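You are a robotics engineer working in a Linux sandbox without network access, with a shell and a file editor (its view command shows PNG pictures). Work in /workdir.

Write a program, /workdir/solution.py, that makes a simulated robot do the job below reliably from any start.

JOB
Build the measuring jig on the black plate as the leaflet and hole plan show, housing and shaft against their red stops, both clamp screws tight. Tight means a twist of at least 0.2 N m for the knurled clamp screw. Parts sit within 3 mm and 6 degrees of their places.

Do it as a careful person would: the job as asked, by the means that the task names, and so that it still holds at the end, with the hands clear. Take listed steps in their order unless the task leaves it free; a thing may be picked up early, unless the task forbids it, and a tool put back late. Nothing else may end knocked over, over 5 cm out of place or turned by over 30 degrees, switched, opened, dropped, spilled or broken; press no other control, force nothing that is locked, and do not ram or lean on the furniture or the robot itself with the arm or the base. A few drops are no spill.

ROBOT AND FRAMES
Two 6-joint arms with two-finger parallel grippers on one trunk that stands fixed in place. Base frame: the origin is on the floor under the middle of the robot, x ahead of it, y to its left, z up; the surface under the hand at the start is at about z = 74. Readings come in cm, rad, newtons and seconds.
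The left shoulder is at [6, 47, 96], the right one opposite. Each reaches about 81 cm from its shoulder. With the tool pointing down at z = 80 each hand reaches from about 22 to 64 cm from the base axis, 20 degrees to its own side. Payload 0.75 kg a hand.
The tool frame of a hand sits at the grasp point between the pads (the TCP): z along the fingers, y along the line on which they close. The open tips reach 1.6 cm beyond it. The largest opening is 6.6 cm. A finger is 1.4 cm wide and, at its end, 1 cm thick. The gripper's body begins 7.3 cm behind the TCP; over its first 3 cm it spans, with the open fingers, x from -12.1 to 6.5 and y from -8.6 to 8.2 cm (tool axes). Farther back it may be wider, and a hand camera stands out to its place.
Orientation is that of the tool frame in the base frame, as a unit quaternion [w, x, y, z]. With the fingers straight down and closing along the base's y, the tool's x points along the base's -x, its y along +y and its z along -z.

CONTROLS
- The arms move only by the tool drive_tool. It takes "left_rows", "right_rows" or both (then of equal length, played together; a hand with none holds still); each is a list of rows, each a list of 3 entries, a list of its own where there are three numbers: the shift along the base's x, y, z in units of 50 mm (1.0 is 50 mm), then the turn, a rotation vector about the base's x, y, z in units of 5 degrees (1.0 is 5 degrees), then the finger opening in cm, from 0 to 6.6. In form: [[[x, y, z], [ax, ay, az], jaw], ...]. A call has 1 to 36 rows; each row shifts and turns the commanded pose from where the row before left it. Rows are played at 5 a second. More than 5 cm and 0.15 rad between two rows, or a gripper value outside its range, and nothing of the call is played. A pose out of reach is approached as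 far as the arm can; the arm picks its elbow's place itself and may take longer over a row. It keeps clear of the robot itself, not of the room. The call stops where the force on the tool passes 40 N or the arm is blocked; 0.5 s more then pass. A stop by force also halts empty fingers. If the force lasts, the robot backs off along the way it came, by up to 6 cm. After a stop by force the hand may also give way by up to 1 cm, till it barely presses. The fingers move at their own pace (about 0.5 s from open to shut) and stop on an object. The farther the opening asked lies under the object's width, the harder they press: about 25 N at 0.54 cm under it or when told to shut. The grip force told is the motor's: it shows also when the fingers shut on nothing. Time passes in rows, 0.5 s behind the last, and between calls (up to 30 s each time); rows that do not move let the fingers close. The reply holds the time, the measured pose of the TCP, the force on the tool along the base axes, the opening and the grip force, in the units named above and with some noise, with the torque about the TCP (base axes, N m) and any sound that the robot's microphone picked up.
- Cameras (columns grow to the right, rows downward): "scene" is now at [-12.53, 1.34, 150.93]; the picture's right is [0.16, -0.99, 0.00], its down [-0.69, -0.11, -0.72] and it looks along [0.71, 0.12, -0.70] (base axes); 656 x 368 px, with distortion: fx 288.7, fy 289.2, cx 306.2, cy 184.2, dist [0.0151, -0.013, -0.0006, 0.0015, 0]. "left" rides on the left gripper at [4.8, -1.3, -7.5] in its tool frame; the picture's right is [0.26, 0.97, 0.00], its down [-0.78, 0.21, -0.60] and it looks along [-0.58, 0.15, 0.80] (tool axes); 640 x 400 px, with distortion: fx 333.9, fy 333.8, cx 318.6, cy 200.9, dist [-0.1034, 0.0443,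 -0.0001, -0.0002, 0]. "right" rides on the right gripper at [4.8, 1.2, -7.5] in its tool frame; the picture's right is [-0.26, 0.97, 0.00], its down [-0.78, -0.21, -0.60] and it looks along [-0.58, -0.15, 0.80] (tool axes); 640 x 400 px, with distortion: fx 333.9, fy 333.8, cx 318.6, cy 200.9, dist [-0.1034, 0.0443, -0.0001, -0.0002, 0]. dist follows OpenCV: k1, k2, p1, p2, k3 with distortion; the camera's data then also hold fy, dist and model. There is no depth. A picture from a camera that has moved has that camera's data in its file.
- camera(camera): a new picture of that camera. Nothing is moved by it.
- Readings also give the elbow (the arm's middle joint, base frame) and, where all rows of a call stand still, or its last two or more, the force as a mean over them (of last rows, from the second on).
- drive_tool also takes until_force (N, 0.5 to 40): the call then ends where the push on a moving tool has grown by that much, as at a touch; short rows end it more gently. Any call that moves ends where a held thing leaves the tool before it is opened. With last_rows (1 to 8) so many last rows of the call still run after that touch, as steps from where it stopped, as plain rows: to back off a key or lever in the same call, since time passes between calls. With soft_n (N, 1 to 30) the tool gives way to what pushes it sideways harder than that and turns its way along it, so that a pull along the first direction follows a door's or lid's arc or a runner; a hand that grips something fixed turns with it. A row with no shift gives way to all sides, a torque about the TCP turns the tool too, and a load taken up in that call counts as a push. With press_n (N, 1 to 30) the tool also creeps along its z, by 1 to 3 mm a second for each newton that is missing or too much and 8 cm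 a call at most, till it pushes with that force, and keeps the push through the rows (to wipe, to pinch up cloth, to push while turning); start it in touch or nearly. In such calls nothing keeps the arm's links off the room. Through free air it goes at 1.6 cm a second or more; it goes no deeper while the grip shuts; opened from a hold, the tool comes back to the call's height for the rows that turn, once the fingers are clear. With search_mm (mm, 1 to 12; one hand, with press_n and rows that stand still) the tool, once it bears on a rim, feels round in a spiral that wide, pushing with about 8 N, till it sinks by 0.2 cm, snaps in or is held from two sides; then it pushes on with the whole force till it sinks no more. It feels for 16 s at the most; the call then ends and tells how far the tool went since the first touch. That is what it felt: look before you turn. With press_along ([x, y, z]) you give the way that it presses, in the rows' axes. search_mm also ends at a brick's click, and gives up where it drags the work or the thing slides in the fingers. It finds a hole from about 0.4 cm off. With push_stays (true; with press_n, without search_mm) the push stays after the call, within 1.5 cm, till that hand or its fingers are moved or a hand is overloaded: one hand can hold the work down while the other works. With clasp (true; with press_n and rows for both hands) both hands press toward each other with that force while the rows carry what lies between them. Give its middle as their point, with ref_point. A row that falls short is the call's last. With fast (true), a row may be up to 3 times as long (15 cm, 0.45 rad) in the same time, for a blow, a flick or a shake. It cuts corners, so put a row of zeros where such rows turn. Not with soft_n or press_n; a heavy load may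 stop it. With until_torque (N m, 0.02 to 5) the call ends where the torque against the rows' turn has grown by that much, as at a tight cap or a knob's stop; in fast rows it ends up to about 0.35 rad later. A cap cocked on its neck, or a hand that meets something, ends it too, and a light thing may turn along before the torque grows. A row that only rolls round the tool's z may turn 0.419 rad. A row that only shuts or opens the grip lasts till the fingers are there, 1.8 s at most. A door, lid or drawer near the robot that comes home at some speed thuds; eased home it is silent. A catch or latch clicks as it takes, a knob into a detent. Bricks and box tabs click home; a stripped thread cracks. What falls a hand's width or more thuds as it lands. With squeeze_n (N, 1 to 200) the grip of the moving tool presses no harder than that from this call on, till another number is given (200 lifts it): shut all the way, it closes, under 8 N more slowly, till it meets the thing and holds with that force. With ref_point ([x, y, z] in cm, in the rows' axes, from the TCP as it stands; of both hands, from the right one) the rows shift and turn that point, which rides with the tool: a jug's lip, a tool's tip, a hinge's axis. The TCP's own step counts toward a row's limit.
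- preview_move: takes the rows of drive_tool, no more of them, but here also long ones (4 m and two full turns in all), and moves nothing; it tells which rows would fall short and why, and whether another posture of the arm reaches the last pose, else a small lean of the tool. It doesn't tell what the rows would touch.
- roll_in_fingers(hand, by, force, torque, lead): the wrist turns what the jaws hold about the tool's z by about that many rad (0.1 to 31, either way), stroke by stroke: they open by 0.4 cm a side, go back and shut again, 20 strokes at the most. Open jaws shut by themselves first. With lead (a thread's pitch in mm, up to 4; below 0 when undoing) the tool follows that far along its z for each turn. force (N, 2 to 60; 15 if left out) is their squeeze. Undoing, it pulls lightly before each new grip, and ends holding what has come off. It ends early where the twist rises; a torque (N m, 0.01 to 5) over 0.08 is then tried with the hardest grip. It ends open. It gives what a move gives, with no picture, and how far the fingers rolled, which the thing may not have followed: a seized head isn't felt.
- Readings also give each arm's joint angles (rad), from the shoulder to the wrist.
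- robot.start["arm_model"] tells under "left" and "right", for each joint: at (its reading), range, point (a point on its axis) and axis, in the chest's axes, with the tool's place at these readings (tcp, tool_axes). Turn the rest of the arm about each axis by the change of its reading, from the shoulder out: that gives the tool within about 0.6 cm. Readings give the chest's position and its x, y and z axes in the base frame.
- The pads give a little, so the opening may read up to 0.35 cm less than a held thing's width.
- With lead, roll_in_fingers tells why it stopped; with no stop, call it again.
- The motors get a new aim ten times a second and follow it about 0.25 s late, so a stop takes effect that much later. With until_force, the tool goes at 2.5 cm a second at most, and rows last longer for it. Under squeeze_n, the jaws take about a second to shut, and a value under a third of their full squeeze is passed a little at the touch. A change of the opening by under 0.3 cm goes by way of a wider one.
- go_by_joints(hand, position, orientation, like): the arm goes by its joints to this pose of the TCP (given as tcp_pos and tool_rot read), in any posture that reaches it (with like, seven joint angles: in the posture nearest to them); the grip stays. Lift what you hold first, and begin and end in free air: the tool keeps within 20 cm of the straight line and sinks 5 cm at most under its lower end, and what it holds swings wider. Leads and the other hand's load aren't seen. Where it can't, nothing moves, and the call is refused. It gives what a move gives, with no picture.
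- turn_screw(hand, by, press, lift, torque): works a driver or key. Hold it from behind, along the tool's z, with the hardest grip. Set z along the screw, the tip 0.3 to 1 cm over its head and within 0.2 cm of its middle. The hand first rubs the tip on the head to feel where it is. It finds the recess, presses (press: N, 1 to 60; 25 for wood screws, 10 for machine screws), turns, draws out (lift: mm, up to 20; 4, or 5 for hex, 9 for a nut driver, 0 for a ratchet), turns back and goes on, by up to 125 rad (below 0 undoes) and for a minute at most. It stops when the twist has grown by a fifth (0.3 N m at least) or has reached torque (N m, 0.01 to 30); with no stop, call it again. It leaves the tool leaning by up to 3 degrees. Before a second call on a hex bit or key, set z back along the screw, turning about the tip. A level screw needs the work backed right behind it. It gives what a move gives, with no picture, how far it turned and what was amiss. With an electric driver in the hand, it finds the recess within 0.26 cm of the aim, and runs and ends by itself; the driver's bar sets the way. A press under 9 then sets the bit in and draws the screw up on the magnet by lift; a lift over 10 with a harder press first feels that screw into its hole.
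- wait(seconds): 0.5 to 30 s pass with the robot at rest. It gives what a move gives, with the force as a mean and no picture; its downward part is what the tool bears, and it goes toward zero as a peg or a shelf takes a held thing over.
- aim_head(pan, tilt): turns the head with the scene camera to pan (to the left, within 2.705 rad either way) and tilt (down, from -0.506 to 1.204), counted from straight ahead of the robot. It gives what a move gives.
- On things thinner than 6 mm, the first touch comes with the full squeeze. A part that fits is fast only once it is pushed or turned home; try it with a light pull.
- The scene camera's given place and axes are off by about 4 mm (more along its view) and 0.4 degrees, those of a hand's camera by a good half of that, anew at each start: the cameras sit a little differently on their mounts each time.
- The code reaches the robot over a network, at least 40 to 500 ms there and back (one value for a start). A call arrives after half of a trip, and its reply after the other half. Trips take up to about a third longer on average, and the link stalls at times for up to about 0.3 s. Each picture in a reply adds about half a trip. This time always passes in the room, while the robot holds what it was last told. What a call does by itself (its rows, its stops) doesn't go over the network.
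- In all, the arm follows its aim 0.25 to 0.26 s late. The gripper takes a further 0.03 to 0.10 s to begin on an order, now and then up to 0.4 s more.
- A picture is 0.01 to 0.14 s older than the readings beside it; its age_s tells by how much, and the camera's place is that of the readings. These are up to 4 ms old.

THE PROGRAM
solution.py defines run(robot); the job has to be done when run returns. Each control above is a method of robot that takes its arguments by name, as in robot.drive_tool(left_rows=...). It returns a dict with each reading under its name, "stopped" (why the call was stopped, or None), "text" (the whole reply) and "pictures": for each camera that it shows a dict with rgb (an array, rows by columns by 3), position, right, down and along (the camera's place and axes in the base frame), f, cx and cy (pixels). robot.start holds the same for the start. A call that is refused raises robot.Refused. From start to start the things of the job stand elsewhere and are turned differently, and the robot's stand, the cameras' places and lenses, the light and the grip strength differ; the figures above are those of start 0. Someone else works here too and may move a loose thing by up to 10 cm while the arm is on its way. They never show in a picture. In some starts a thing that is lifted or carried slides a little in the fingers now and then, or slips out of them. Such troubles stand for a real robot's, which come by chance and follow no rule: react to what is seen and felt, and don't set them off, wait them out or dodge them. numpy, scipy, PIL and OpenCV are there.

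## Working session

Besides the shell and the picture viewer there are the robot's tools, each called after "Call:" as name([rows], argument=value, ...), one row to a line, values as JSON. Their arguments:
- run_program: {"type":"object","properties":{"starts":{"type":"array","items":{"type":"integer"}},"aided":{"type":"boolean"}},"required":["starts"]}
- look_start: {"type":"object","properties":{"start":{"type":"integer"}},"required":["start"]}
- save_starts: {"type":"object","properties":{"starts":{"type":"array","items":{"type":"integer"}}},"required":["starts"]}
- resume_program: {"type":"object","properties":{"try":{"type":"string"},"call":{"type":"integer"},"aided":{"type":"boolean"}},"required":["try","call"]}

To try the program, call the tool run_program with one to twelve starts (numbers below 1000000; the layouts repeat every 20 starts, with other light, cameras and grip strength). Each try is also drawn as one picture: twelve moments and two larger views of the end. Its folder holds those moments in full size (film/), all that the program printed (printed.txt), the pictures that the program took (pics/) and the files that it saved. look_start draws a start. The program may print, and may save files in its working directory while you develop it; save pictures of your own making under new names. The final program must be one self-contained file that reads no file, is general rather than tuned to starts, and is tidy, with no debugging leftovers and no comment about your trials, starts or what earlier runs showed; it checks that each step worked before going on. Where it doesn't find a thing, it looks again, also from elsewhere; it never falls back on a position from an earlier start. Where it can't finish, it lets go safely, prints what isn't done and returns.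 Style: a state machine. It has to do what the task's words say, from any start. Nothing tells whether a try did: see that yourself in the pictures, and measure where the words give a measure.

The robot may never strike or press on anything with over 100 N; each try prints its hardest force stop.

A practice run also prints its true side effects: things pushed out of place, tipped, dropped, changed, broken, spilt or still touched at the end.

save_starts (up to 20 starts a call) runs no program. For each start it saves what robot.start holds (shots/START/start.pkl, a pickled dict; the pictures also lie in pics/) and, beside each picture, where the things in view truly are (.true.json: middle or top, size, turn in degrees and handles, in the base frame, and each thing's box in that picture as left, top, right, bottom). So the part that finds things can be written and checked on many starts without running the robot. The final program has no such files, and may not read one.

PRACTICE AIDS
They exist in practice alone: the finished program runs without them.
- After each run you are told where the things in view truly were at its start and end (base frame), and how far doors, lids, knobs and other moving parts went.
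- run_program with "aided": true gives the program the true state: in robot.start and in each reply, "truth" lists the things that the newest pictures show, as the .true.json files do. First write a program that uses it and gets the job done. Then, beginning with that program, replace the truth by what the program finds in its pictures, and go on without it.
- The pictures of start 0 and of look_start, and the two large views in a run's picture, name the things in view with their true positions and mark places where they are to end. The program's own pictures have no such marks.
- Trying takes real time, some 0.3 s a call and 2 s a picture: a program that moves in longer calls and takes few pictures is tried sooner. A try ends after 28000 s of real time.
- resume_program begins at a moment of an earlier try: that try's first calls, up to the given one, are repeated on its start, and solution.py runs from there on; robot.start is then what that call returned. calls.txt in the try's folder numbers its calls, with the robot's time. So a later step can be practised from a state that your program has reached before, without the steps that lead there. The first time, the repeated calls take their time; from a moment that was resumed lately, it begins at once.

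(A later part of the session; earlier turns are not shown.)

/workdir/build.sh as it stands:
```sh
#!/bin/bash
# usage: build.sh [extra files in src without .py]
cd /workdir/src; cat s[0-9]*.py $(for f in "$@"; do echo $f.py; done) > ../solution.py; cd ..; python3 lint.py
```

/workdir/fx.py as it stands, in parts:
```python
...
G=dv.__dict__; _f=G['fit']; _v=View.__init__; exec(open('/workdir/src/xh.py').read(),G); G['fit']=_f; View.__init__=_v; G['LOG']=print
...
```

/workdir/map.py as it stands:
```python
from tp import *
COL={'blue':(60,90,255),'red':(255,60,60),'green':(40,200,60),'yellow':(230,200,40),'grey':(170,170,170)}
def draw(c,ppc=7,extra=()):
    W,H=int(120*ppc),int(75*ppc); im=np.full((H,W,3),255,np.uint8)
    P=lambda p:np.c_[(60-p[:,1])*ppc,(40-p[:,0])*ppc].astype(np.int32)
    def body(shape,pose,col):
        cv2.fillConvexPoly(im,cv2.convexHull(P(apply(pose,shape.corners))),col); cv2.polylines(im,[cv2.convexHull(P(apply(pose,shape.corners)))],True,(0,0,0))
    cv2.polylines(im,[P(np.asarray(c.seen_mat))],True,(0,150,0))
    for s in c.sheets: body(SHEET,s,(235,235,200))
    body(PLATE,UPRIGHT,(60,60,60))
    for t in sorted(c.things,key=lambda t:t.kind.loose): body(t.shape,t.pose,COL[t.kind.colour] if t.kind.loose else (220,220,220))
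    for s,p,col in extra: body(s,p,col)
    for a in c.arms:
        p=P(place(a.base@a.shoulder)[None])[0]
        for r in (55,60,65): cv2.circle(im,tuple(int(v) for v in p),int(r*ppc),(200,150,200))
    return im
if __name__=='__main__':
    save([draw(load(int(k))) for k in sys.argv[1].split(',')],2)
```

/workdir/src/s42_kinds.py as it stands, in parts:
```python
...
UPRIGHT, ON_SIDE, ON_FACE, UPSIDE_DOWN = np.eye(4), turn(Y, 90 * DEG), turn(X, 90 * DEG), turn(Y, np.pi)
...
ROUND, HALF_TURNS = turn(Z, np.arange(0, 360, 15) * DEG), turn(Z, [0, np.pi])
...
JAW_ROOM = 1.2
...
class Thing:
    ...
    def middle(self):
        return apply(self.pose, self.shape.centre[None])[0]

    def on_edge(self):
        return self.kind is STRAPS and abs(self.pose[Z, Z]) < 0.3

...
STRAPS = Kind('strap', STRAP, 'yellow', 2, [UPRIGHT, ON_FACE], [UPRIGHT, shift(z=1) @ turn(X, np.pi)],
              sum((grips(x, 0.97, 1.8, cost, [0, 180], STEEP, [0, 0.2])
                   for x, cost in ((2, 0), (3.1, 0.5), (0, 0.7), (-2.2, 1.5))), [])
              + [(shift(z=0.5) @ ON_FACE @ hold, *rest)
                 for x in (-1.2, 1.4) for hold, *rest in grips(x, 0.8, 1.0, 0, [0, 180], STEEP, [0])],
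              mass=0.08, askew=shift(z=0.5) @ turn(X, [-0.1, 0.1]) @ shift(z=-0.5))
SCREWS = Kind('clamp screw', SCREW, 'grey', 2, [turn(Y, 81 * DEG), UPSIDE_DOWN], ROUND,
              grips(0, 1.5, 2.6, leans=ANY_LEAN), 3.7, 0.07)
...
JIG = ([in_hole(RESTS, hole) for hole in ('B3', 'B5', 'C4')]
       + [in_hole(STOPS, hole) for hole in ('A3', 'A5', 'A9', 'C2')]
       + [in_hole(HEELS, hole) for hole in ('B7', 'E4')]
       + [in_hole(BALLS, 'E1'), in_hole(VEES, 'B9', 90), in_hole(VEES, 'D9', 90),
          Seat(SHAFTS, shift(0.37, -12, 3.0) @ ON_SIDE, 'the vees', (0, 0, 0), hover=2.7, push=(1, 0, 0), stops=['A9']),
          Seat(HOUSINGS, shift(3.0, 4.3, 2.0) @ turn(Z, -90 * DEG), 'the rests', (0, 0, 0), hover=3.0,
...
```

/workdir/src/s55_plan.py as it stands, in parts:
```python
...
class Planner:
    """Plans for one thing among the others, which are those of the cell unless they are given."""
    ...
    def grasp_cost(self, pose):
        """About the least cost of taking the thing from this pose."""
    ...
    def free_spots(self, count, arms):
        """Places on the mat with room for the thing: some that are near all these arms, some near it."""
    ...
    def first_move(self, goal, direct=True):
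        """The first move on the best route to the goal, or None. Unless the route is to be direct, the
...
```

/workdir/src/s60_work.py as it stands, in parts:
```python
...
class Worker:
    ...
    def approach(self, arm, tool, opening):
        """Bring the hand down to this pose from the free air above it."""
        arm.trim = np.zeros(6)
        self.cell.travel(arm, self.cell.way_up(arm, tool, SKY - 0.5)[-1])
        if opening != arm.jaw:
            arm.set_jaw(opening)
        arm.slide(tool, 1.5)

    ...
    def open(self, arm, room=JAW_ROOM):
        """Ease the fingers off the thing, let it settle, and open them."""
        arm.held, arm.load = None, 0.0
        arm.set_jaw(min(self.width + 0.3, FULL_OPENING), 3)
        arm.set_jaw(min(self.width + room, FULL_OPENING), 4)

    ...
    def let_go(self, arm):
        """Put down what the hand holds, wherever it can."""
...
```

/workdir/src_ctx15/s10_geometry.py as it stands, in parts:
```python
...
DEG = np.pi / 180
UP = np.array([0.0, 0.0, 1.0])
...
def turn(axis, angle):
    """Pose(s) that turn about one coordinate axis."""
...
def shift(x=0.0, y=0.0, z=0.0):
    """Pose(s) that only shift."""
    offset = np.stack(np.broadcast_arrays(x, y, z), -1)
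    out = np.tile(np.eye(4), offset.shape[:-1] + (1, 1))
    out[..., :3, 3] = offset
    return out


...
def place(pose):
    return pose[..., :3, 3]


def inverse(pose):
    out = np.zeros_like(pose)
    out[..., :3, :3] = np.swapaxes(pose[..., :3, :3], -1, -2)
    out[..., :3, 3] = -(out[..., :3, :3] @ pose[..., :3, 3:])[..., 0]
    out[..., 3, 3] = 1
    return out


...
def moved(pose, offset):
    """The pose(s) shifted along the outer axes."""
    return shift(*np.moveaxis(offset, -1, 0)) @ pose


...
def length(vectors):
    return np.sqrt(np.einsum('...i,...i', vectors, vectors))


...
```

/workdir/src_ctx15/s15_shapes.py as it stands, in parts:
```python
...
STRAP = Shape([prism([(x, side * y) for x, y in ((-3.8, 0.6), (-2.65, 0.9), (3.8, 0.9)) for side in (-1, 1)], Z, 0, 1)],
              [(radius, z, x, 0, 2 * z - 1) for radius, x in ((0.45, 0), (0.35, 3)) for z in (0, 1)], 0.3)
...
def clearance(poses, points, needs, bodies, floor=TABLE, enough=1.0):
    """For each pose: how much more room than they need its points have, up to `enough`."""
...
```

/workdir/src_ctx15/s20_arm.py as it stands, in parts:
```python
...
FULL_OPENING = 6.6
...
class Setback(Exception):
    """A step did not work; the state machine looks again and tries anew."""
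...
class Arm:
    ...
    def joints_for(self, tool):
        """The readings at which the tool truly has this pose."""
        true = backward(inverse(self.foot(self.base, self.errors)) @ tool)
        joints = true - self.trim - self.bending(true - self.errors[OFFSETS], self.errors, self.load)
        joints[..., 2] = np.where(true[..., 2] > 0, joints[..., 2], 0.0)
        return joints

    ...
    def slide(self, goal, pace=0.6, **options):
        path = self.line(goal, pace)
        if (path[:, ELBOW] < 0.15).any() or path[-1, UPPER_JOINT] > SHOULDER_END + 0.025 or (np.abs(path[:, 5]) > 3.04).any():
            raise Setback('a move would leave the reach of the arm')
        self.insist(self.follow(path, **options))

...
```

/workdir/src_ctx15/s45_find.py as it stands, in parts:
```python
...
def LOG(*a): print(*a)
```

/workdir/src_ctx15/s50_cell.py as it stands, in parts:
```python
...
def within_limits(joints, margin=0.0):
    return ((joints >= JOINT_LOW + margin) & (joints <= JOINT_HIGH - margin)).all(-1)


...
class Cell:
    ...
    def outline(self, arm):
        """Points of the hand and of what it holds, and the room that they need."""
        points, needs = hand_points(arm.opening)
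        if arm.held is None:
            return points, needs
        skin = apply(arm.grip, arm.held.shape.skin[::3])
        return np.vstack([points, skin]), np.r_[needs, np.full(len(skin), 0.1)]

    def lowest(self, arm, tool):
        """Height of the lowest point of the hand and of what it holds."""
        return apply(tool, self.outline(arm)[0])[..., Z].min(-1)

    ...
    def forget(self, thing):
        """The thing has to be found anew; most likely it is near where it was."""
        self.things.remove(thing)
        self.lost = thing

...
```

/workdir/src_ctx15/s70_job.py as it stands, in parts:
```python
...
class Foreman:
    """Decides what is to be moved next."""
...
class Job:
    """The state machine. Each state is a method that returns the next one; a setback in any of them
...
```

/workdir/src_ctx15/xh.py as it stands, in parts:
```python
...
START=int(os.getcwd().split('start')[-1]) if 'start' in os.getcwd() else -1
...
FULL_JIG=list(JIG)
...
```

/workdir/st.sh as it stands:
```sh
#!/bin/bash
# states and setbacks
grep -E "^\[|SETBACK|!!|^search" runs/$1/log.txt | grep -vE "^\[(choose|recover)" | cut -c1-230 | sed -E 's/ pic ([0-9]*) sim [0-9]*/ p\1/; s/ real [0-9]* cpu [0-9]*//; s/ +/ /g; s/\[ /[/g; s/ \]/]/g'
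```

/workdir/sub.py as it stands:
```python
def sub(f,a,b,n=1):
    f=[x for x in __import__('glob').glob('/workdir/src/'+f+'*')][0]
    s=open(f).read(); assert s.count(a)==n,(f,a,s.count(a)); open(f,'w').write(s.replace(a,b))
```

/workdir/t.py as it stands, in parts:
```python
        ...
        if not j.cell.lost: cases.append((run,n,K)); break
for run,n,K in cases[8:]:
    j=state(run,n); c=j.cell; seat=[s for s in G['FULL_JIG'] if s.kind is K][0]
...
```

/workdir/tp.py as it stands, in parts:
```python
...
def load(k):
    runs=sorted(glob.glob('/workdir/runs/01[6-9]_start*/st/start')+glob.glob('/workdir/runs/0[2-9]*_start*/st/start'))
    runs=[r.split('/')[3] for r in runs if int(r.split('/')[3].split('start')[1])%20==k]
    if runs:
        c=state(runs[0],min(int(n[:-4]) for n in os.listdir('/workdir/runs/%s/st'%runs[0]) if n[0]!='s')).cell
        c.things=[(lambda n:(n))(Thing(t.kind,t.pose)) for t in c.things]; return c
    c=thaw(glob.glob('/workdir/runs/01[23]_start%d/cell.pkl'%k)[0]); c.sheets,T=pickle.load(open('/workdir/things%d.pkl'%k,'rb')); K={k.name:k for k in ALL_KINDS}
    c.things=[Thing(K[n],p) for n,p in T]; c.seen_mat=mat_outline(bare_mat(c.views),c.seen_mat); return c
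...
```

View /workdir/v.png

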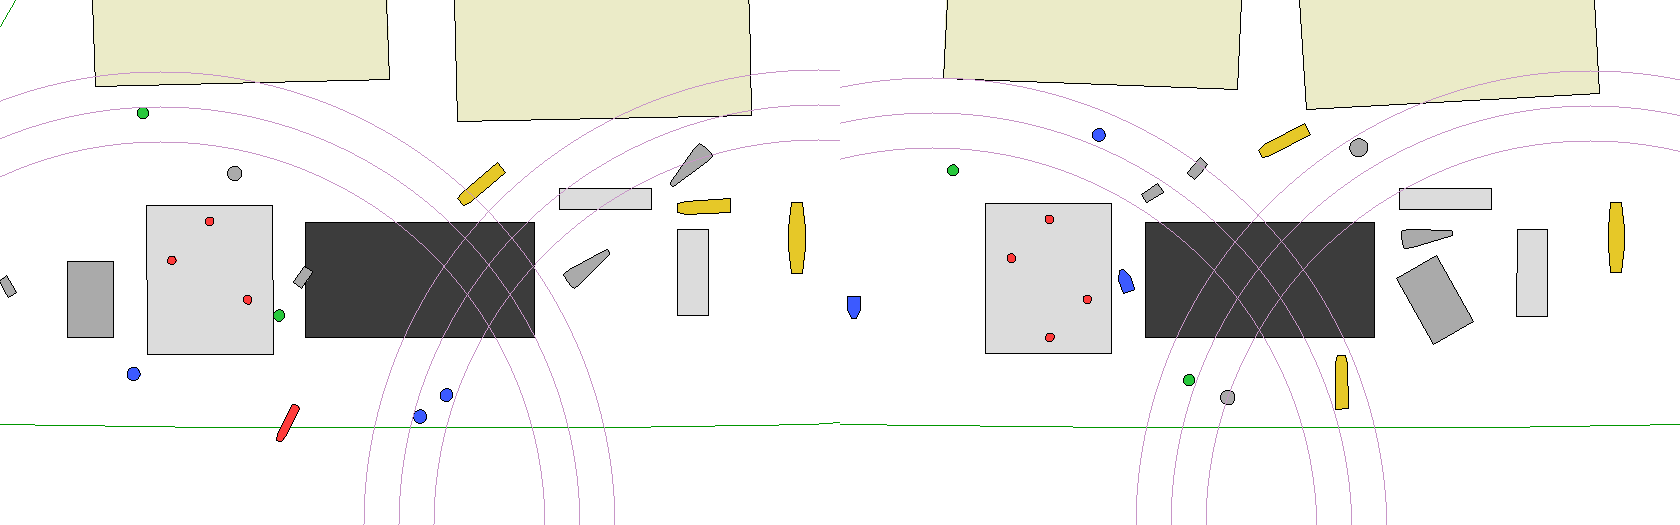

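```bash
cd /workdir; export OPENBLAS_NUM_THREADS=1; cat > t2.py <<'E'
from sub import sub
sub('s55','''        good = np.isfinite(costs) & ((sides[1] - sides[2]).max(0) < 0.24) & (widths > 1) & (widths + JAW_ROOM < FULL_OPENING)
''','''        thinnest = 0.5 if self.kind is SCREWS and pose[Z, Z] < -0.9 else 1.0
        good = (np.isfinite(costs) & ((sides[1] - sides[2]).max(0) < 0.24)
                & (widths > thinnest) & (widths + JAW_ROOM < FULL_OPENING))
''')
E
python3 t2.py; cat > src/xr.py <<'E'


# ---- on-edge strap: carry it about on its edge a few times, then lay it flat ----
LIMIT=900; RESUME={119:('025_start119',187)}; N=[0]; CARRY=3; SEED=5
RANDOM=np.random.default_rng(SEED)
_loose,_put,_haul,_on_mat=Foreman.loose,Job.put,Planner.haul,Planner.on_mat
Foreman.loose=lambda s:[t for t in _loose(s) if t.kind is not STRAPS or length(t.middle()-OTHER[0])>2] if OTHER[0] is not None else _loose(s)
OTHER=[None]; _choose=Job.choose
def choose(job):
    if OTHER[0] is None: OTHER[0]=[t for t in job.cell.things if t.kind is STRAPS and not t.on_edge()][0].middle()
    return _choose(job)
def on_mat(s,lies,arms):
    if s.thing.on_edge():
        seats=_on_mat(s,[ON_FACE] if N[0]<CARRY else lies,arms); return [seats[k] for k in RANDOM.permutation(len(seats))[:3]]
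    return _on_mat(s,lies,arms)
def put(job):
    m=job.move
    if m.seat is JIG[0]: LOG('HAVE'); job.worker.let_go(m.arm); return None
    if N[0]<CARRY: STRAPS_=STRAPS; globals()['STRAPS']=None
    try: return _put(job)
    finally:
        if N[0]<CARRY: globals()['STRAPS']=STRAPS_
        N[0]+=1; m.thing.rescues=0
Job.put,Job.choose,Planner.on_mat=put,choose,on_mat
E
./build.sh xh xr; sed -i 's/cases\[8:\]/cases[9:]/' t.py; timeout 300 python3 -u t.py; sed -n 185,189p runs/025_start119/calls.txt | cut -c1-150
```

```text
UNDEFINED EXP in run
025_start103 708 clamp screw [ 18.86 -14.13   1.56] [-0.01  0.   -1.  ] 1 1 ->  SWEEP screw [ 18.9 -14.1   1.6] r  25c [-2.6 -0.5] 0.5; cpu 7
185 345.6 s drive_tool
186 346.6 s drive_tool
187 347.0 s camera
188 349.4 s go_by_joints
189 357.5 s drive_tool
```

Call:
resume_program(try="025_start119", call=187, aided=true)

```text
start 119: the program ran to its end; ended at 428 s after 44 calls; force stops 0; side effects: none; picture: runs/026_start119/film.png
truly, at the start (base frame, cm): blue rest post middle [37.6, 4.8, 75.6], turned 115.0 degrees; blue rest post middle [48.9, 43.6, 75.6], turned -165.0 degrees; blue rest post middle [34.8, 24.7, 75.6], turned -155.0 degrees; red stop pin middle [42.6, 30.0, 77.7], turned -90.0 degrees; red stop pin middle [48.2, 24.6, 77.7], turned -82.0 degrees; red stop pin middle [53.8, 35.4, 77.7], turned -74.0 degrees; red stop pin middle [59.4, 30.0, 77.7], turned -66.0 degrees; green heel post middle [66.8, 21.4, 76.5], turned -165.0 degrees; green heel post middle [38.6, 40.3, 76.5], turned 16.0 degrees; steel vee block middle [66.5, 43.0, 76.1], turned 98.0 degrees; steel vee block middle [33.8, 15.1, 76.1], turned -70.0 degrees; white reference ball middle [66.9,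 8.0, 77.3], turned 25.0 degrees; aluminium bearing housing middle [39.7, -29.4, 75.4], turned 90.0 degrees; brass shaft middle [55.6, -45.0, 75.2], turned -135.0 degrees; yellow clamp strap middle [64.4, -8.9, 74.5], turned -26.0 degrees; yellow clamp strap middle [51.0, -29.6, 74.5], turned 148.0 degrees
truly, at the end (base frame, cm): blue rest post middle [37.6, 4.8, 75.6], turned 115.0 degrees; blue rest post middle [48.9, 43.6, 75.6], turned -165.0 degrees; blue rest post middle [34.8, 24.7, 75.6], turned -155.0 degrees; red stop pin middle [42.6, 30.0, 77.7], turned -90.0 degrees; red stop pin middle [48.2, 24.6, 77.7], turned -82.0 degrees; red stop pin middle [53.8, 35.4, 77.7], turned -74.0 degrees; red stop pin middle [59.4, 30.0, 77.7], turned -66.0 degrees; green heel post middle [66.8, 21.4, 76.5], turned -165.0 degrees; green heel post middle [38.6, 40.3, 76.5], turned 16.0 degrees; steel vee block middle [66.5, 43.0, 76.1], turned 98.0 degrees; steel vee block middle [33.8, 15.1, 76.1], turned -70.0 degrees; white reference ball middle [66.9, 8.0, 77.3], turned 25.0 degrees; aluminium bearing housing middle [39.7, -29.4, 75.4], turned 90.0 degrees; brass shaft middle [55.6, -45.0, 75.2], turned -135.0 degrees; yellow clamp strap middle [64.4, -8.9, 74.5], turned -26.0 degrees; yellow clamp strap middle [46.3, -49.0, 74.5], turned 0.0 degrees
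Setback: the strap is not where it was
```

```bash
cd /workdir; ./st.sh 026_start119; grep -vE "^    (edge|sync)" runs/026_start119/log.txt | sed -E 's/ +/ /g' | cut -c1-150 | head -50
```

```text
[fetch] call 187 p0 strap [-4.78 -49.44 -1.11] > the mat right cost 0.0 lean 2d w1.0
SETBACK the strap is not where it was 
[search] call 193 p1 
search 0 2 [] []
[fetch] call 202 p3 strap [0.61 -29.2 -1.53] > B6 right cost 3.8 lean 34d w1.8
[put] call 216 p6 lean 34d
[choose] call 187 pic 0 sim 0 real 205 cpu 1 
 rough holds 40
[fetch] call 187 pic 0 sim 0 real 206 cpu 1 strap [ -4.78 -49.44 -1.11] > the mat right cost 0.0 lean 2d w1.0
 locate ['0.00', '0.04', '0.04'] [ 0. -0. -0.19 1.83 1.22 -0. ] [ -4.49 -49.85 -1.11]
 locate ['0.00', '0.00', '0.00', '0.00', '0.04', '0.04'] [ 0. -0. -0.19 1.83 1.22 -0. ] [ -4.49 -49.85 -1.11]
SETBACK the strap is not where it was 
 truth [ 0.7 -29.2 -1.5] yaw 139.0 tilt 0 est-true [ -54.81 -202.44 3.94]
[recover] call 193 pic 1 sim 355 real 215 cpu 2 
[choose] call 193 pic 1 sim 355 real 215 cpu 2 
[search] call 193 pic 1 sim 355 real 215 cpu 2 
search 0 2 [] []
[choose] call 202 pic 3 sim 372 real 227 cpu 2 
[fetch] call 202 pic 3 sim 372 real 227 cpu 2 strap [ 0.61 -29.2 -1.53] > B6 right cost 3.8 lean 34d w1.8
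 locate ['0.96', '0.97', '0.97'] [ 0.5 -0.75 -0.94 -0.6 0.95 0.18] [ 0.66 -29.27 -2.12]
 locate ['0.96', '0.77', '0.99', '0.99'] [-0.32 0.16 0.02 0.01 -0. 0.07] [ 0.63 -29.25 -2.12]
 locate ['0.96', '0.99', '0.99'] [-0.07 0.07 -0.37 0.01 -0.03 -0.02] [ 0.62 -29.24 -2.16]
 off [-2.37 0. 0.3 -0. 0.2 -0. ]
 grip [-2.37 0. 0.3 -0. 0.2 -0. ] 1.68 1.8 33.4
 truth [ 0.7 -29.2 -0.8] yaw 137.0 tilt 0 est-true [-0.76 -0.45 -8.59]
[put] call 216 pic 6 sim 400 real 246 cpu 2 lean 34d
HAVE
 no rings 24
 in hand 0.97 0.97 17.5 [ 0.16 0.21 -0.06 0.07 0.19 0.5 ] 1.67
 laid -0.18 [ 0.67 -0.03 -1.83 -0.14 -0.05 -0.2 ]
 no rings 43
 locate ['0.96', '0.99', '0.99'] [ 0.48 -0.57 0.09 0.19 0.18 0.03] [ -4.75 -49.05 -2.08]
END 231 8 426.8 271.65461111068726 2.767845936
```

```bash
cd /workdir; export OPENBLAS_NUM_THREADS=1; cat > src/xe.py <<'E'


# ---- fault injection: let a strap fall on its edge, and see whether it is got back ----
LIMIT=1050
D=dict(others=None,drops=0); _R=np.random.default_rng(START+1)
_loose,_choose,_put=Foreman.loose,Job.choose,Job.put
Foreman.loose=lambda s:[t for t in _loose(s) if t not in (D['others'] or [])]
def choose(job):
    if D['others'] is None:
        C=[t for t in job.cell.things if t.kind is STRAPS]; C.sort(key=lambda t:Planner(job.cell,t).grasp_cost(t.pose)); D['others']=C[1:]
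        JIG[:]=[[s for s in FULL_JIG if s.kind is STRAPS][0]]
    return _choose(job)
def edge_tool(cell,arm):
    P=Planner(cell,arm.held); spots=P.free_spots(8,[arm]); spots=spots[spots[:,0]>-14]
    turns=(ROUND[:,None]@turn(X,np.array([-88,88])*DEG)).reshape(-1,4,4)@shift(*-STRAP.centre)@inverse(arm.grip)
    turns=moved(turns,(1.2-cell.lowest(arm,turns))[:,None]*UP)
    tools=(shift(*spots.T)[:,None]@turns).reshape(-1,4,4); J=arm.joints_for(tools)
    good=within_limits(J,.12)&within_limits(arm.joints_for(moved(tools,11*UP)),.1)&(J[:,2]>.6)&(np.abs(J[:,4])>.4)
    tools=tools[good]; tools=tools[clearance(tools,*cell.outline(arm),P.obstacles,-np.inf,3.)>2] if len(tools) else tools
    return tools[_R.integers(len(tools))] if len(tools) else None
def put(job):
    m=job.move; arm=m.arm
    if m.seat is not JIG[0]: return _put(job)
    LOG('SETBACK-TEST have after',D['drops'],'drops, steps',job.steps,'setbacks',job.in_a_row); D['drops']+=1
    tool=edge_tool(job.cell,arm)
    if tool is None: LOG('SETBACK-TEST no pose'); job.worker.let_go(arm); return job.choose
    job.worker.approach(arm,tool,0.)
    job.worker.open(arm,2.5); m.thing.pose=tool@arm.grip; m.thing.pose[2,3]=-1.5; job.cell.forget(m.thing)
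    arm.slide(arm.tool()@shift(z=-2.5)); job.in_a_row=job.steps=0; m.thing.mishaps=m.thing.rescues=0
    raise Setback('let fall at %s'%place(arm.tool()))
Job.choose,Job.put=choose,put
E
./build.sh xh xe; cat > t.py <<'E'
from tp import *
exec(open('/workdir/src/xe.py').read(),G)
for k in (2,10,4,6,16,19,0,7):
    c=load(k); C=[t for t in c.things if t.kind is STRAPS]; C.sort(key=lambda t:Planner(c,t).grasp_cost(t.pose)); seat=[s for s in G['FULL_JIG'] if s.kind is STRAPS][0]
    m=Planner(c,C[0]).first_move(seat)
    if m is None: print(k,'no move'); continue
    a=m.arm; a.held,a.grip,a.opening=C[0],inverse(m.hold),1.8; t=G['edge_tool'](c,a); print(k,a.side,None if t is None else (place(t),a.joints_for(t)))
E
timeout 200 python3 -u t.py
```

```text
UNDEFINED EXP in run
2 right (array([-11.24, -61.96,   7.66]), array([-0.95,  1.07,  1.6 ,  1.58,  1.62, -1.12]))
10 right (array([-12.52, -62.18,   7.67]), array([-0.81,  1.17,  1.31,  1.05,  1.85, -1.03]))
4 right (array([ -0.79, -53.13,   7.6 ]), array([-0.41,  1.05,  1.62,  1.07,  1.77, -1.18]))
6 right (array([ -4.59, -52.63,   7.6 ]), array([-0.52,  1.21,  1.2 ,  0.95,  1.91,  2.17]))
16 right (array([ -1.25, -60.67,   7.54]), array([-0.8 ,  1.07,  1.6 ,  0.85,  1.87,  1.91]))
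19 right (array([-13.83, -52.59,   7.64]), array([-0.69,  1.05,  1.64,  0.98,  1.84,  1.88]))
0 right (array([ -8.21, -56.87,   7.6 ]), array([ 0.48,  0.97,  1.93, -1.22,  1.62, -1.76]))
7 right (array([-12.15, -52.95,   7.6 ]), array([-0.77,  0.94,  2.08,  1.21,  1.6 , -1.48]))
```

Call:
run_program(starts=[102,110,104,106,116,119,120,107], aided=true)

```text
start 102: the program ran to its end; ended at 1232 s after 565 calls; force stops 0; side effects: none; picture: runs/027_start102/film.png
truly, at the start (base frame, cm): blue rest post middle [57.8, 41.9, 75.6], turned -165.0 degrees; blue rest post middle [53.9, 34.2, 75.3], turned -13.0 degrees; blue rest post middle [39.5, 4.8, 75.6], turned -10.0 degrees; red stop pin middle [47.6, 25.0, 77.7], turned -90.0 degrees; red stop pin middle [53.2, 19.6, 77.7], turned -82.0 degrees; red stop pin middle [58.8, 30.4, 77.7], turned -74.0 degrees; red stop pin middle [64.4, 25.0, 77.7], turned -66.0 degrees; green heel post middle [63.2, 37.2, 76.5], turned -120.0 degrees; green heel post middle [43.3, 9.7, 76.5], turned -175.0 degrees; steel vee block middle [42.4, 25.7, 76.1], turned -40.0 degrees; steel vee block middle [66.9, 13.3, 74.7], turned 17.0 degrees; white reference ball middle [49.8, 40.5, 77.3], turned -137.0 degrees; aluminium bearing housing middle [45.6, -29.1, 75.4], turned 22.0 degrees; brass shaft middle [51.0, -51.0, 75.2], turned -97.0 degrees; yellow clamp strap middle [72.4, -47.0, 74.5], turned 103.0 degrees; yellow clamp strap middle [41.5, -16.8, 74.5], turned -41.0 degrees
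truly, at the end (base frame, cm): blue rest post middle [57.8, 41.9, 75.6], turned -165.0 degrees; blue rest post middle [53.9, 34.2, 75.3], turned -13.0 degrees; blue rest post middle [39.5, 4.8, 75.6], turned -10.0 degrees; red stop pin middle [47.6, 25.0, 77.7], turned -90.0 degrees; red stop pin middle [53.2, 19.6, 77.7], turned -82.0 degrees; red stop pin middle [58.8, 30.4, 77.7], turned -74.0 degrees; red stop pin middle [64.4, 25.0, 77.7], turned -66.0 degrees; green heel post middle [63.2, 37.2, 76.5], turned -120.0 degrees; green heel post middle [43.3, 9.7, 76.5], turned -175.0 degrees; steel vee block middle [42.4, 25.7, 76.1], turned -40.0 degrees; steel vee block middle [66.9, 13.3, 74.7], turned 17.0 degrees; white reference ball middle [49.8, 40.5, 77.3], turned -137.0 degrees; aluminium bearing housing middle [45.6, -29.1, 75.4], turned 22.0 degrees; brass shaft middle [51.6, -47.2, 75.2], turned 82.0 degrees; yellow clamp strap middle [72.4, -47.0, 74.5], turned 103.0 degrees; yellow clamp strap middle [46.5, -61.0, 74.5], turned 162.0 degrees
Setback: the strap is not where it was
Setback: let fall at [-13.71 -63.43   7.49]
Setback: let fall at [-14.09 -58.85   7.42]
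Setback: let fall at [-17.89 -59.18   7.51]
Setback: let fall at [-15.74 -58.3    7.61]
Setback: let fall at [ -6.85 -61.11   7.57]
Setback: let fall at [-16.53 -56.95   7.46]
Setback: let fall at [ -9.52 -58.34   7.57]
Setback: let fall at [ -3.01 -58.37   7.35]
Setback: let fall at [-10.22 -56.79   7.13]
time limit

start 110: the program ran to its end; ended at 1381 s after 773 calls; force stops 0; side effects: fx strap1 on the floor; picture: runs/027_start110/film.png
truly, at the start (base frame, cm): blue rest post middle [39.3, 2.9, 75.6], turned 46.0 degrees; blue rest post middle [43.2, 3.5, 75.6], turned 103.0 degrees; blue rest post middle [38.4, 16.9, 75.6], turned -147.0 degrees; red stop pin middle [47.6, 30.0, 77.7], turned -90.0 degrees; red stop pin middle [53.2, 24.6, 77.7], turned -82.0 degrees; red stop pin middle [58.8, 35.4, 77.7], turned -74.0 degrees; red stop pin middle [64.4, 30.0, 77.7], turned -66.0 degrees; green heel post middle [46.6, -6.3, 76.5], turned -159.0 degrees; green heel post middle [41.8, 12.2, 76.5], turned -101.0 degrees; steel vee block middle [68.7, 12.4, 76.1], turned -98.0 degrees; steel vee block middle [68.2, 28.5, 76.1], turned 33.0 degrees; white reference ball middle [52.4, 20.0, 74.9], turned -89.0 degrees; aluminium bearing housing middle [45.5, -29.9, 75.4], turned 43.0 degrees; brass shaft middle [63.1, -50.5, 75.2], turned -74.0 degrees; yellow clamp strap middle [42.3, -12.5, 74.5], turned 88.0 degrees; yellow clamp strap middle [43.8, -43.7, 74.5], turned 40.0 degrees
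truly, at the end (base frame, cm): blue rest post middle [39.3, 2.9, 75.6], turned 46.0 degrees; blue rest post middle [43.2, 3.5, 75.6], turned 103.0 degrees; blue rest post middle [38.4, 16.9, 75.6], turned -147.0 degrees; red stop pin middle [47.6, 30.0, 77.7], turned -90.0 degrees; red stop pin middle [53.2, 24.6, 77.7], turned -82.0 degrees; red stop pin middle [58.8, 35.4, 77.7], turned -74.0 degrees; red stop pin middle [64.4, 30.0, 77.7], turned -66.0 degrees; green heel post middle [46.6, -6.3, 76.5], turned -159.0 degrees; green heel post middle [41.8, 12.2, 76.5], turned -101.0 degrees; steel vee block middle [68.7, 12.4, 76.1], turned -98.0 degrees; steel vee block middle [68.2, 28.5, 76.1], turned 33.0 degrees; white reference ball middle [52.4, 20.0, 74.9], turned -89.0 degrees; aluminium bearing housing middle [45.5, -29.9, 75.4], turned 43.0 degrees; brass shaft middle [63.1, -50.5, 75.2], turned -74.0 degrees; yellow clamp strap middle [42.3, -12.5, 74.5], turned 88.0 degrees; yellow clamp strap middle [66.3, -113.7, 0.9], turned 105.0 degrees
Setback: let fall at [-11.91 -54.01   7.77]
Setback: not found: strap
Setback: not found: strap
Setback: not found: strap
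Setback: not found: strap
time limit

start 104: the program ran to its end; ended at 1380 s after 673 calls; force stops 0; side effects: fx strap1 on the floor; picture: runs/027_start104/film.png
truly, at the start (base frame, cm): blue rest post middle [24.6, 6.2, 75.6], turned -41.0 degrees; blue rest post middle [27.6, 50.9, 75.6], turned -138.0 degrees; blue rest post middle [21.5, 10.0, 75.6], turned 177.0 degrees; red stop pin middle [32.6, 40.0, 77.7], turned -90.0 degrees; red stop pin middle [38.2, 34.6, 77.7], turned -82.0 degrees; red stop pin middle [43.8, 45.4, 77.7], turned -74.0 degrees; red stop pin middle [49.4, 40.0, 77.7], turned -66.0 degrees; green heel post middle [35.9, 30.1, 76.5], turned 107.0 degrees; green heel post middle [64.9, 49.5, 76.5], turned 155.0 degrees; steel vee block middle [41.4, 26.7, 76.1], turned 145.0 degrees; steel vee block middle [53.9, 27.5, 76.1], turned 44.0 degrees; white reference ball middle [56.3, 36.4, 77.3], turned 109.0 degrees; aluminium bearing housing middle [33.1, -16.9, 75.4], turned -94.0 degrees; brass shaft middle [43.7, -33.6, 75.2], turned 38.0 degrees; yellow clamp strap middle [54.5, 1.3, 74.5], turned -50.0 degrees; yellow clamp strap middle [51.4, -30.6, 74.5], turned -87.0 degrees
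truly, at the end (base frame, cm): blue rest post middle [24.6, 6.2, 75.6], turned -41.0 degrees; blue rest post middle [27.6, 50.9, 75.6], turned -138.0 degrees; blue rest post middle [21.5, 10.0, 75.6], turned 177.0 degrees; red stop pin middle [32.6, 40.0, 77.7], turned -90.0 degrees; red stop pin middle [38.2, 34.6, 77.7], turned -82.0 degrees; red stop pin middle [43.8, 45.4, 77.7], turned -74.0 degrees; red stop pin middle [49.4, 40.0, 77.7], turned -66.0 degrees; green heel post middle [35.9, 30.1, 76.5], turned 107.0 degrees; green heel post middle [64.9, 49.5, 76.5], turned 155.0 degrees; steel vee block middle [41.4, 26.7, 76.1], turned 145.0 degrees; steel vee block middle [53.9, 27.5, 76.1], turned 44.0 degrees; white reference ball middle [56.3, 36.4, 77.3], turned 109.0 degrees; aluminium bearing housing middle [33.1, -16.9, 75.4], turned -94.0 degrees; brass shaft middle [43.7, -33.6, 75.2], turned 38.0 degrees; yellow clamp strap middle [54.5, 1.3, 74.5], turned -50.0 degrees; knurled clamp screw middle [42.9, -14.1, 74.9], turned -147.0 degrees
Setback: let fall at [  5.82 -62.16   7.38]
Setback: the strap is not where it was
Setback: let fall at [-12.8  -45.13   7.53]
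Setback: not found: strap
Setback: not found: strap
Setback: not found: strap
time limit

start 106: the program ran to its end; ended at 1527 s after 780 calls; force stops 0; side effects: fx strap0 on the floor; picture: runs/027_start106/film.png
truly, at the start (base frame, cm): blue rest post middle [36.7, 11.0, 75.6], turned 32.0 degrees; blue rest post middle [39.2, 18.8, 75.6], turned -16.0 degrees; blue rest post middle [39.7, 41.5, 75.6], turned -60.0 degrees; red stop pin middle [42.6, 30.0, 77.7], turned -90.0 degrees; red stop pin middle [48.2, 24.6, 77.7], turned -82.0 degrees; red stop pin middle [53.8, 35.4, 77.7], turned -74.0 degrees; red stop pin middle [59.4, 30.0, 77.7], turned -66.0 degrees; green heel post middle [67.0, 33.5, 76.5], turned 44.0 degrees; green heel post middle [57.0, 12.0, 77.3], turned -119.0 degrees; steel vee block middle [35.0, 19.5, 76.1], turned -167.0 degrees; steel vee block middle [57.0, 43.0, 76.1], turned 126.0 degrees; white reference ball middle [54.4, 19.3, 74.9], turned 112.0 degrees; aluminium bearing housing middle [38.4, -26.3, 75.4], turned 143.0 degrees; brass shaft middle [50.3, -36.2, 75.5], turned -9.0 degrees; yellow clamp strap middle [57.9, -48.7, 74.5], turned 71.0 degrees; yellow clamp strap middle [64.8, -7.0, 74.5], turned 138.0 degrees
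truly, at the end (base frame, cm): blue rest post middle [36.7, 11.0, 75.6], turned 32.0 degrees; blue rest post middle [39.2, 18.8, 75.6], turned -16.0 degrees; blue rest post middle [39.7, 41.5, 75.6], turned -60.0 degrees; red stop pin middle [42.6, 30.0, 77.7], turned -90.0 degrees; red stop pin middle [48.2, 24.6, 77.7], turned -82.0 degrees; red stop pin middle [53.8, 35.4, 77.7], turned -74.0 degrees; red stop pin middle [59.4, 30.0, 77.7], turned -66.0 degrees; green heel post middle [67.0, 33.5, 76.5], turned 44.0 degrees; green heel post middle [57.0, 12.0, 77.3], turned -119.0 degrees; steel vee block middle [35.0, 19.5, 76.1], turned -167.0 degrees; steel vee block middle [57.0, 43.0, 76.1], turned 126.0 degrees; white reference ball middle [54.4, 19.3, 74.9], turned 112.0 degrees; aluminium bearing housing middle [38.4, -26.3, 75.4], turned 143.0 degrees; brass shaft middle [50.3, -36.2, 75.5], turned -9.0 degrees; yellow clamp strap middle [64.8, -7.0, 74.5], turned 138.0 degrees; knurled clamp screw middle [53.8, -24.6, 74.9], turned 112.0 degrees
Setback: let fall at [-11.54 -57.99   7.54]
Setback: let fall at [  3.47 -53.91   7.65]
Setback: not found: strap
Setback: not found: strap
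Setback: not found: strap
Setback: not found: strap
time limit

start 116: the program ran to its end; ended at 1076 s after 628 calls; force stops 0; side effects: none; picture: runs/027_start116/film.png
truly, at the start (base frame, cm): blue rest post middle [53.4, 36.9, 75.6], turned 141.0 degrees; blue rest post middle [48.8, 13.0, 75.6], turned 77.0 degrees; blue rest post middle [39.8, 47.2, 75.6], turned -53.0 degrees; red stop pin middle [27.6, 35.0, 77.7], turned -90.0 degrees; red stop pin middle [33.2, 29.6, 77.7], turned -82.0 degrees; red stop pin middle [38.8, 40.4, 77.7], turned -74.0 degrees; red stop pin middle [44.4, 35.0, 77.7], turned -66.0 degrees; green heel post middle [24.8, 12.0, 76.5], turned -98.0 degrees; green heel post middle [23.6, 16.5, 76.5], turned -83.0 degrees; steel vee block middle [52.3, 19.8, 76.1], turned -85.0 degrees; steel vee block middle [21.7, 34.9, 76.1], turned -150.0 degrees; white reference ball middle [23.5, 49.0, 77.3], turned 102.0 degrees; aluminium bearing housing middle [23.7, -27.9, 75.4], turned -54.0 degrees; brass shaft middle [42.9, -43.6, 75.2], turned -56.0 degrees; yellow clamp strap middle [55.1, -12.2, 74.5], turned 131.0 degrees; yellow clamp strap middle [35.7, -18.6, 74.5], turned -131.0 degrees
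truly, at the end (base frame, cm): blue rest post middle [53.4, 36.9, 75.6], turned 141.0 degrees; blue rest post middle [48.8, 13.0, 75.6], turned 77.0 degrees; blue rest post middle [39.8, 47.2, 75.6], turned -53.0 degrees; red stop pin middle [27.6, 35.0, 77.7], turned -90.0 degrees; red stop pin middle [33.2, 29.6, 77.7], turned -82.0 degrees; red stop pin middle [38.8, 40.4, 77.7], turned -74.0 degrees; red stop pin middle [44.4, 35.0, 77.7], turned -66.0 degrees; green heel post middle [24.8, 12.0, 76.5], turned -98.0 degrees; green heel post middle [23.6, 16.5, 76.5], turned -83.0 degrees; steel vee block middle [52.3, 19.8, 76.1], turned -85.0 degrees; steel vee block middle [21.7, 34.9, 76.1], turned -150.0 degrees; white reference ball middle [23.5, 49.0, 77.3], turned 102.0 degrees; aluminium bearing housing middle [23.7, -27.9, 75.4], turned -54.0 degrees; brass shaft middle [42.7, -43.2, 75.2], turned -56.0 degrees; yellow clamp strap middle [55.1, -12.2, 74.5], turned 131.0 degrees; yellow clamp strap middle [31.5, -38.2, 74.5], turned 159.0 degrees
Setback: let fall at [  0.42 -61.79   7.41]
Setback: let fall at [ -2.48 -50.     7.51]
Setback: let fall at [  4.9  -63.39   7.35]
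Setback: let fall at [ 10.27 -61.75   7.5 ]
Setback: let fall at [ 10.8 -61.7   7.4]
Setback: let fall at [ 14.48 -56.55   7.43]
Setback: let fall at [ -1.54 -62.99   7.43]
Setback: let fall at [ -0.48 -62.19   7.59]
Setback: let fall at [ -3.04 -25.41   7.46]
Setback: let fall at [ -1.97 -63.35   7.67]
Setback: let fall at [ 11.62 -63.29   7.52]
Setback: let fall at [  0.14 -61.52   7.64]
Setback: let fall at [ -0.1  -51.     7.59]
time limit

start 119: the program ran to its end; ended at 1214 s after 594 calls; force stops 1, the hardest at 40 N; side effects: fx strap1 on the floor; picture: runs/027_start119/film.png
truly, at the start (base frame, cm): blue rest post middle [37.6, 4.8, 75.6], turned 115.0 degrees; blue rest post middle [48.9, 43.6, 75.6], turned -165.0 degrees; blue rest post middle [34.8, 24.7, 75.6], turned -155.0 degrees; red stop pin middle [42.6, 30.0, 77.7], turned -90.0 degrees; red stop pin middle [48.2, 24.6, 77.7], turned -82.0 degrees; red stop pin middle [53.8, 35.4, 77.7], turned -74.0 degrees; red stop pin middle [59.4, 30.0, 77.7], turned -66.0 degrees; green heel post middle [66.8, 21.4, 76.5], turned -165.0 degrees; green heel post middle [38.6, 40.3, 76.5], turned 16.0 degrees; steel vee block middle [66.5, 43.0, 76.1], turned 98.0 degrees; steel vee block middle [33.8, 15.1, 76.1], turned -70.0 degrees; white reference ball middle [66.9, 8.0, 77.3], turned 25.0 degrees; aluminium bearing housing middle [39.7, -29.4, 75.4], turned 90.0 degrees; brass shaft middle [55.6, -45.0, 75.2], turned -135.0 degrees; yellow clamp strap middle [64.4, -8.9, 74.5], turned -26.0 degrees; yellow clamp strap middle [51.0, -29.6, 74.5], turned 148.0 degrees
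truly, at the end (base frame, cm): blue rest post middle [37.6, 4.8, 75.6], turned 115.0 degrees; blue rest post middle [48.9, 43.6, 75.6], turned -165.0 degrees; blue rest post middle [34.8, 24.7, 75.6], turned -155.0 degrees; red stop pin middle [42.6, 30.0, 77.7], turned -90.0 degrees; red stop pin middle [48.2, 24.6, 77.7], turned -82.0 degrees; red stop pin middle [53.8, 35.4, 77.7], turned -74.0 degrees; red stop pin middle [59.4, 30.0, 77.7], turned -66.0 degrees; green heel post middle [66.8, 21.4, 76.5], turned -165.0 degrees; green heel post middle [38.6, 40.3, 76.5], turned 16.0 degrees; steel vee block middle [66.5, 43.0, 76.1], turned 98.0 degrees; steel vee block middle [33.8, 15.1, 76.1], turned -70.0 degrees; white reference ball middle [66.9, 8.0, 77.3], turned 25.0 degrees; aluminium bearing housing middle [39.7, -29.4, 75.4], turned 90.0 degrees; brass shaft middle [56.1, -44.5, 75.2], turned -135.0 degrees; yellow clamp strap middle [64.4, -8.9, 74.5], turned -26.0 degrees; knurled clamp screw middle [62.5, -23.3, 78.0], turned -90.0 degrees
Setback: let fall at [ -8.19 -53.57   7.71]
Setback: let fall at [ -3.92 -56.31   7.87]
Setback: let fall at [-13.02 -54.03   7.35]
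Setback: let fall at [-14.22 -46.48   7.44]
Setback: let fall at [ -8.29 -61.87   7.44]
Setback: let fall at [-10.18 -54.53   7.41]
Setback: let fall at [ -4.41 -54.49   7.42]
Setback: let fall at [-12.08 -48.     7.93]
Setback: the right arm was stopped: stopped in row 4 (right hand): the force on the tool passed its limit at 40 N (the readings are from after the stop); the commanded pose is now the measured one
Setback: let fall at [ -4.35 -54.64   7.43]
Setback: let fall at [ -8.23 -62.95   7.19]
Setback: not found: strap
time limit

start 120: the program ran to its end; ended at 1274 s after 753 calls; force stops 0; side effects: none; picture: runs/027_start120/film.png
truly, at the start (base frame, cm): blue rest post middle [29.5, 18.0, 75.6], turned -149.0 degrees; blue rest post middle [34.1, 18.3, 75.6], turned 170.0 degrees; blue rest post middle [32.1, 22.2, 75.6], turned 133.0 degrees; red stop pin middle [37.6, 35.0, 77.7], turned -90.0 degrees; red stop pin middle [43.2, 29.6, 77.7], turned -82.0 degrees; red stop pin middle [48.8, 40.4, 77.7], turned -74.0 degrees; red stop pin middle [54.4, 35.0, 77.7], turned -66.0 degrees; green heel post middle [34.0, 3.1, 76.5], turned -118.0 degrees; green heel post middle [40.2, 22.7, 76.5], turned 110.0 degrees; steel vee block middle [55.0, 50.4, 76.1], turned 138.0 degrees; steel vee block middle [62.9, 25.6, 76.1], turned -178.0 degrees; white reference ball middle [31.1, 12.5, 77.3], turned -119.0 degrees; aluminium bearing housing middle [40.8, -23.0, 75.4], turned -153.0 degrees; brass shaft middle [49.9, -38.1, 75.2], turned -57.0 degrees; yellow clamp strap middle [33.0, -35.6, 74.5], turned -77.0 degrees; yellow clamp strap middle [52.5, -14.1, 74.5], turned 19.0 degrees
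truly, at the end (base frame, cm): blue rest post middle [29.5, 18.0, 75.6], turned -149.0 degrees; blue rest post middle [34.1, 18.3, 75.6], turned 170.0 degrees; blue rest post middle [32.1, 22.2, 75.6], turned 133.0 degrees; red stop pin middle [37.6, 35.0, 77.7], turned -90.0 degrees; red stop pin middle [43.2, 29.6, 77.7], turned -82.0 degrees; red stop pin middle [48.8, 40.4, 77.7], turned -74.0 degrees; red stop pin middle [54.4, 35.0, 77.7], turned -66.0 degrees; green heel post middle [34.0, 3.1, 76.5], turned -118.0 degrees; green heel post middle [40.2, 22.7, 76.5], turned 110.0 degrees; steel vee block middle [55.0, 50.4, 76.1], turned 138.0 degrees; steel vee block middle [62.9, 25.6, 76.1], turned -178.0 degrees; white reference ball middle [31.1, 12.5, 77.3], turned -119.0 degrees; aluminium bearing housing middle [40.8, -23.0, 75.4], turned -153.0 degrees; brass shaft middle [49.9, -38.1, 75.2], turned -57.0 degrees; yellow clamp strap middle [53.9, -51.3, 77.8], turned 39.0 degrees; yellow clamp strap middle [52.5, -14.1, 74.5], turned 19.0 degrees
Setback: let fall at [ -1.88 -59.42   7.64]
Setback: not found: strap
Setback: the strap is not where it was
Setback: not found: strap
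Setback: the strap is not where it was
Setback: not found: strap
Setback: the strap is not where it was
Setback: not found: strap
time limit

start 107: the program ran to its end; ended at 1214 s after 703 calls; force stops 0; side effects: fx strap0 on the floor; picture: runs/027_start107/film.png
truly, at the start (base frame, cm): blue rest post middle [53.6, 25.6, 74.9], turned 175.0 degrees; blue rest post middle [61.2, 12.2, 75.6], turned 6.0 degrees; blue rest post middle [29.1, 33.7, 75.6], turned 55.0 degrees; red stop pin middle [37.6, 35.0, 77.7], turned -90.0 degrees; red stop pin middle [43.2, 29.6, 77.7], turned -82.0 degrees; red stop pin middle [48.8, 40.4, 77.7], turned -74.0 degrees; red stop pin middle [54.4, 35.0, 77.7], turned -66.0 degrees; green heel post middle [29.5, 40.2, 76.5], turned -117.0 degrees; green heel post middle [29.2, 23.1, 76.5], turned -158.0 degrees; steel vee block middle [64.6, 20.7, 76.1], turned -63.0 degrees; steel vee block middle [59.9, 38.9, 74.7], turned -83.0 degrees; white reference ball middle [60.7, 2.1, 77.3], turned -71.0 degrees; aluminium bearing housing middle [33.9, -30.2, 75.4], turned -80.0 degrees; brass shaft middle [42.2, -45.1, 75.2], turned 172.0 degrees; yellow clamp strap middle [34.2, -15.2, 74.5], turned 46.0 degrees; yellow clamp strap middle [63.5, -7.0, 74.5], turned 56.0 degrees
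truly, at the end (base frame, cm): blue rest post middle [53.6, 25.6, 74.9], turned 175.0 degrees; blue rest post middle [61.2, 12.2, 75.6], turned 6.0 degrees; blue rest post middle [29.1, 33.7, 75.6], turned 55.0 degrees; red stop pin middle [37.6, 35.0, 77.7], turned -90.0 degrees; red stop pin middle [43.2, 29.6, 77.7], turned -82.0 degrees; red stop pin middle [48.8, 40.4, 77.7], turned -74.0 degrees; red stop pin middle [54.4, 35.0, 77.7], turned -66.0 degrees; green heel post middle [29.5, 40.2, 76.5], turned -117.0 degrees; green heel post middle [29.2, 23.1, 76.5], turned -158.0 degrees; steel vee block middle [64.6, 20.7, 76.1], turned -63.0 degrees; steel vee block middle [59.9, 38.9, 74.7], turned -83.0 degrees; white reference ball middle [60.7, 2.1, 77.3], turned -71.0 degrees; aluminium bearing housing middle [33.9, -30.2, 75.4], turned -80.0 degrees; brass shaft middle [51.9, -46.7, 75.2], turned -9.0 degrees; yellow clamp strap middle [63.5, -7.0, 74.5], turned 56.0 degrees; knurled clamp screw middle [59.8, -20.6, 77.1], turned -22.0 degrees
Setback: let fall at [-13.21 -54.19   7.52]
Setback: let fall at [  1.65 -54.14   7.5 ]
Setback: the shaft is not where it was
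Setback: let fall at [-10.95 -52.76   7.6 ]
Setback: let fall at [ -6.1  -54.16   7.92]
Setback: let fall at [ -8.22 -53.8    7.66]
Setback: let fall at [ -8.55 -54.18   7.55]
Setback: not found: strap
Setback: not found: strap
time limit
```

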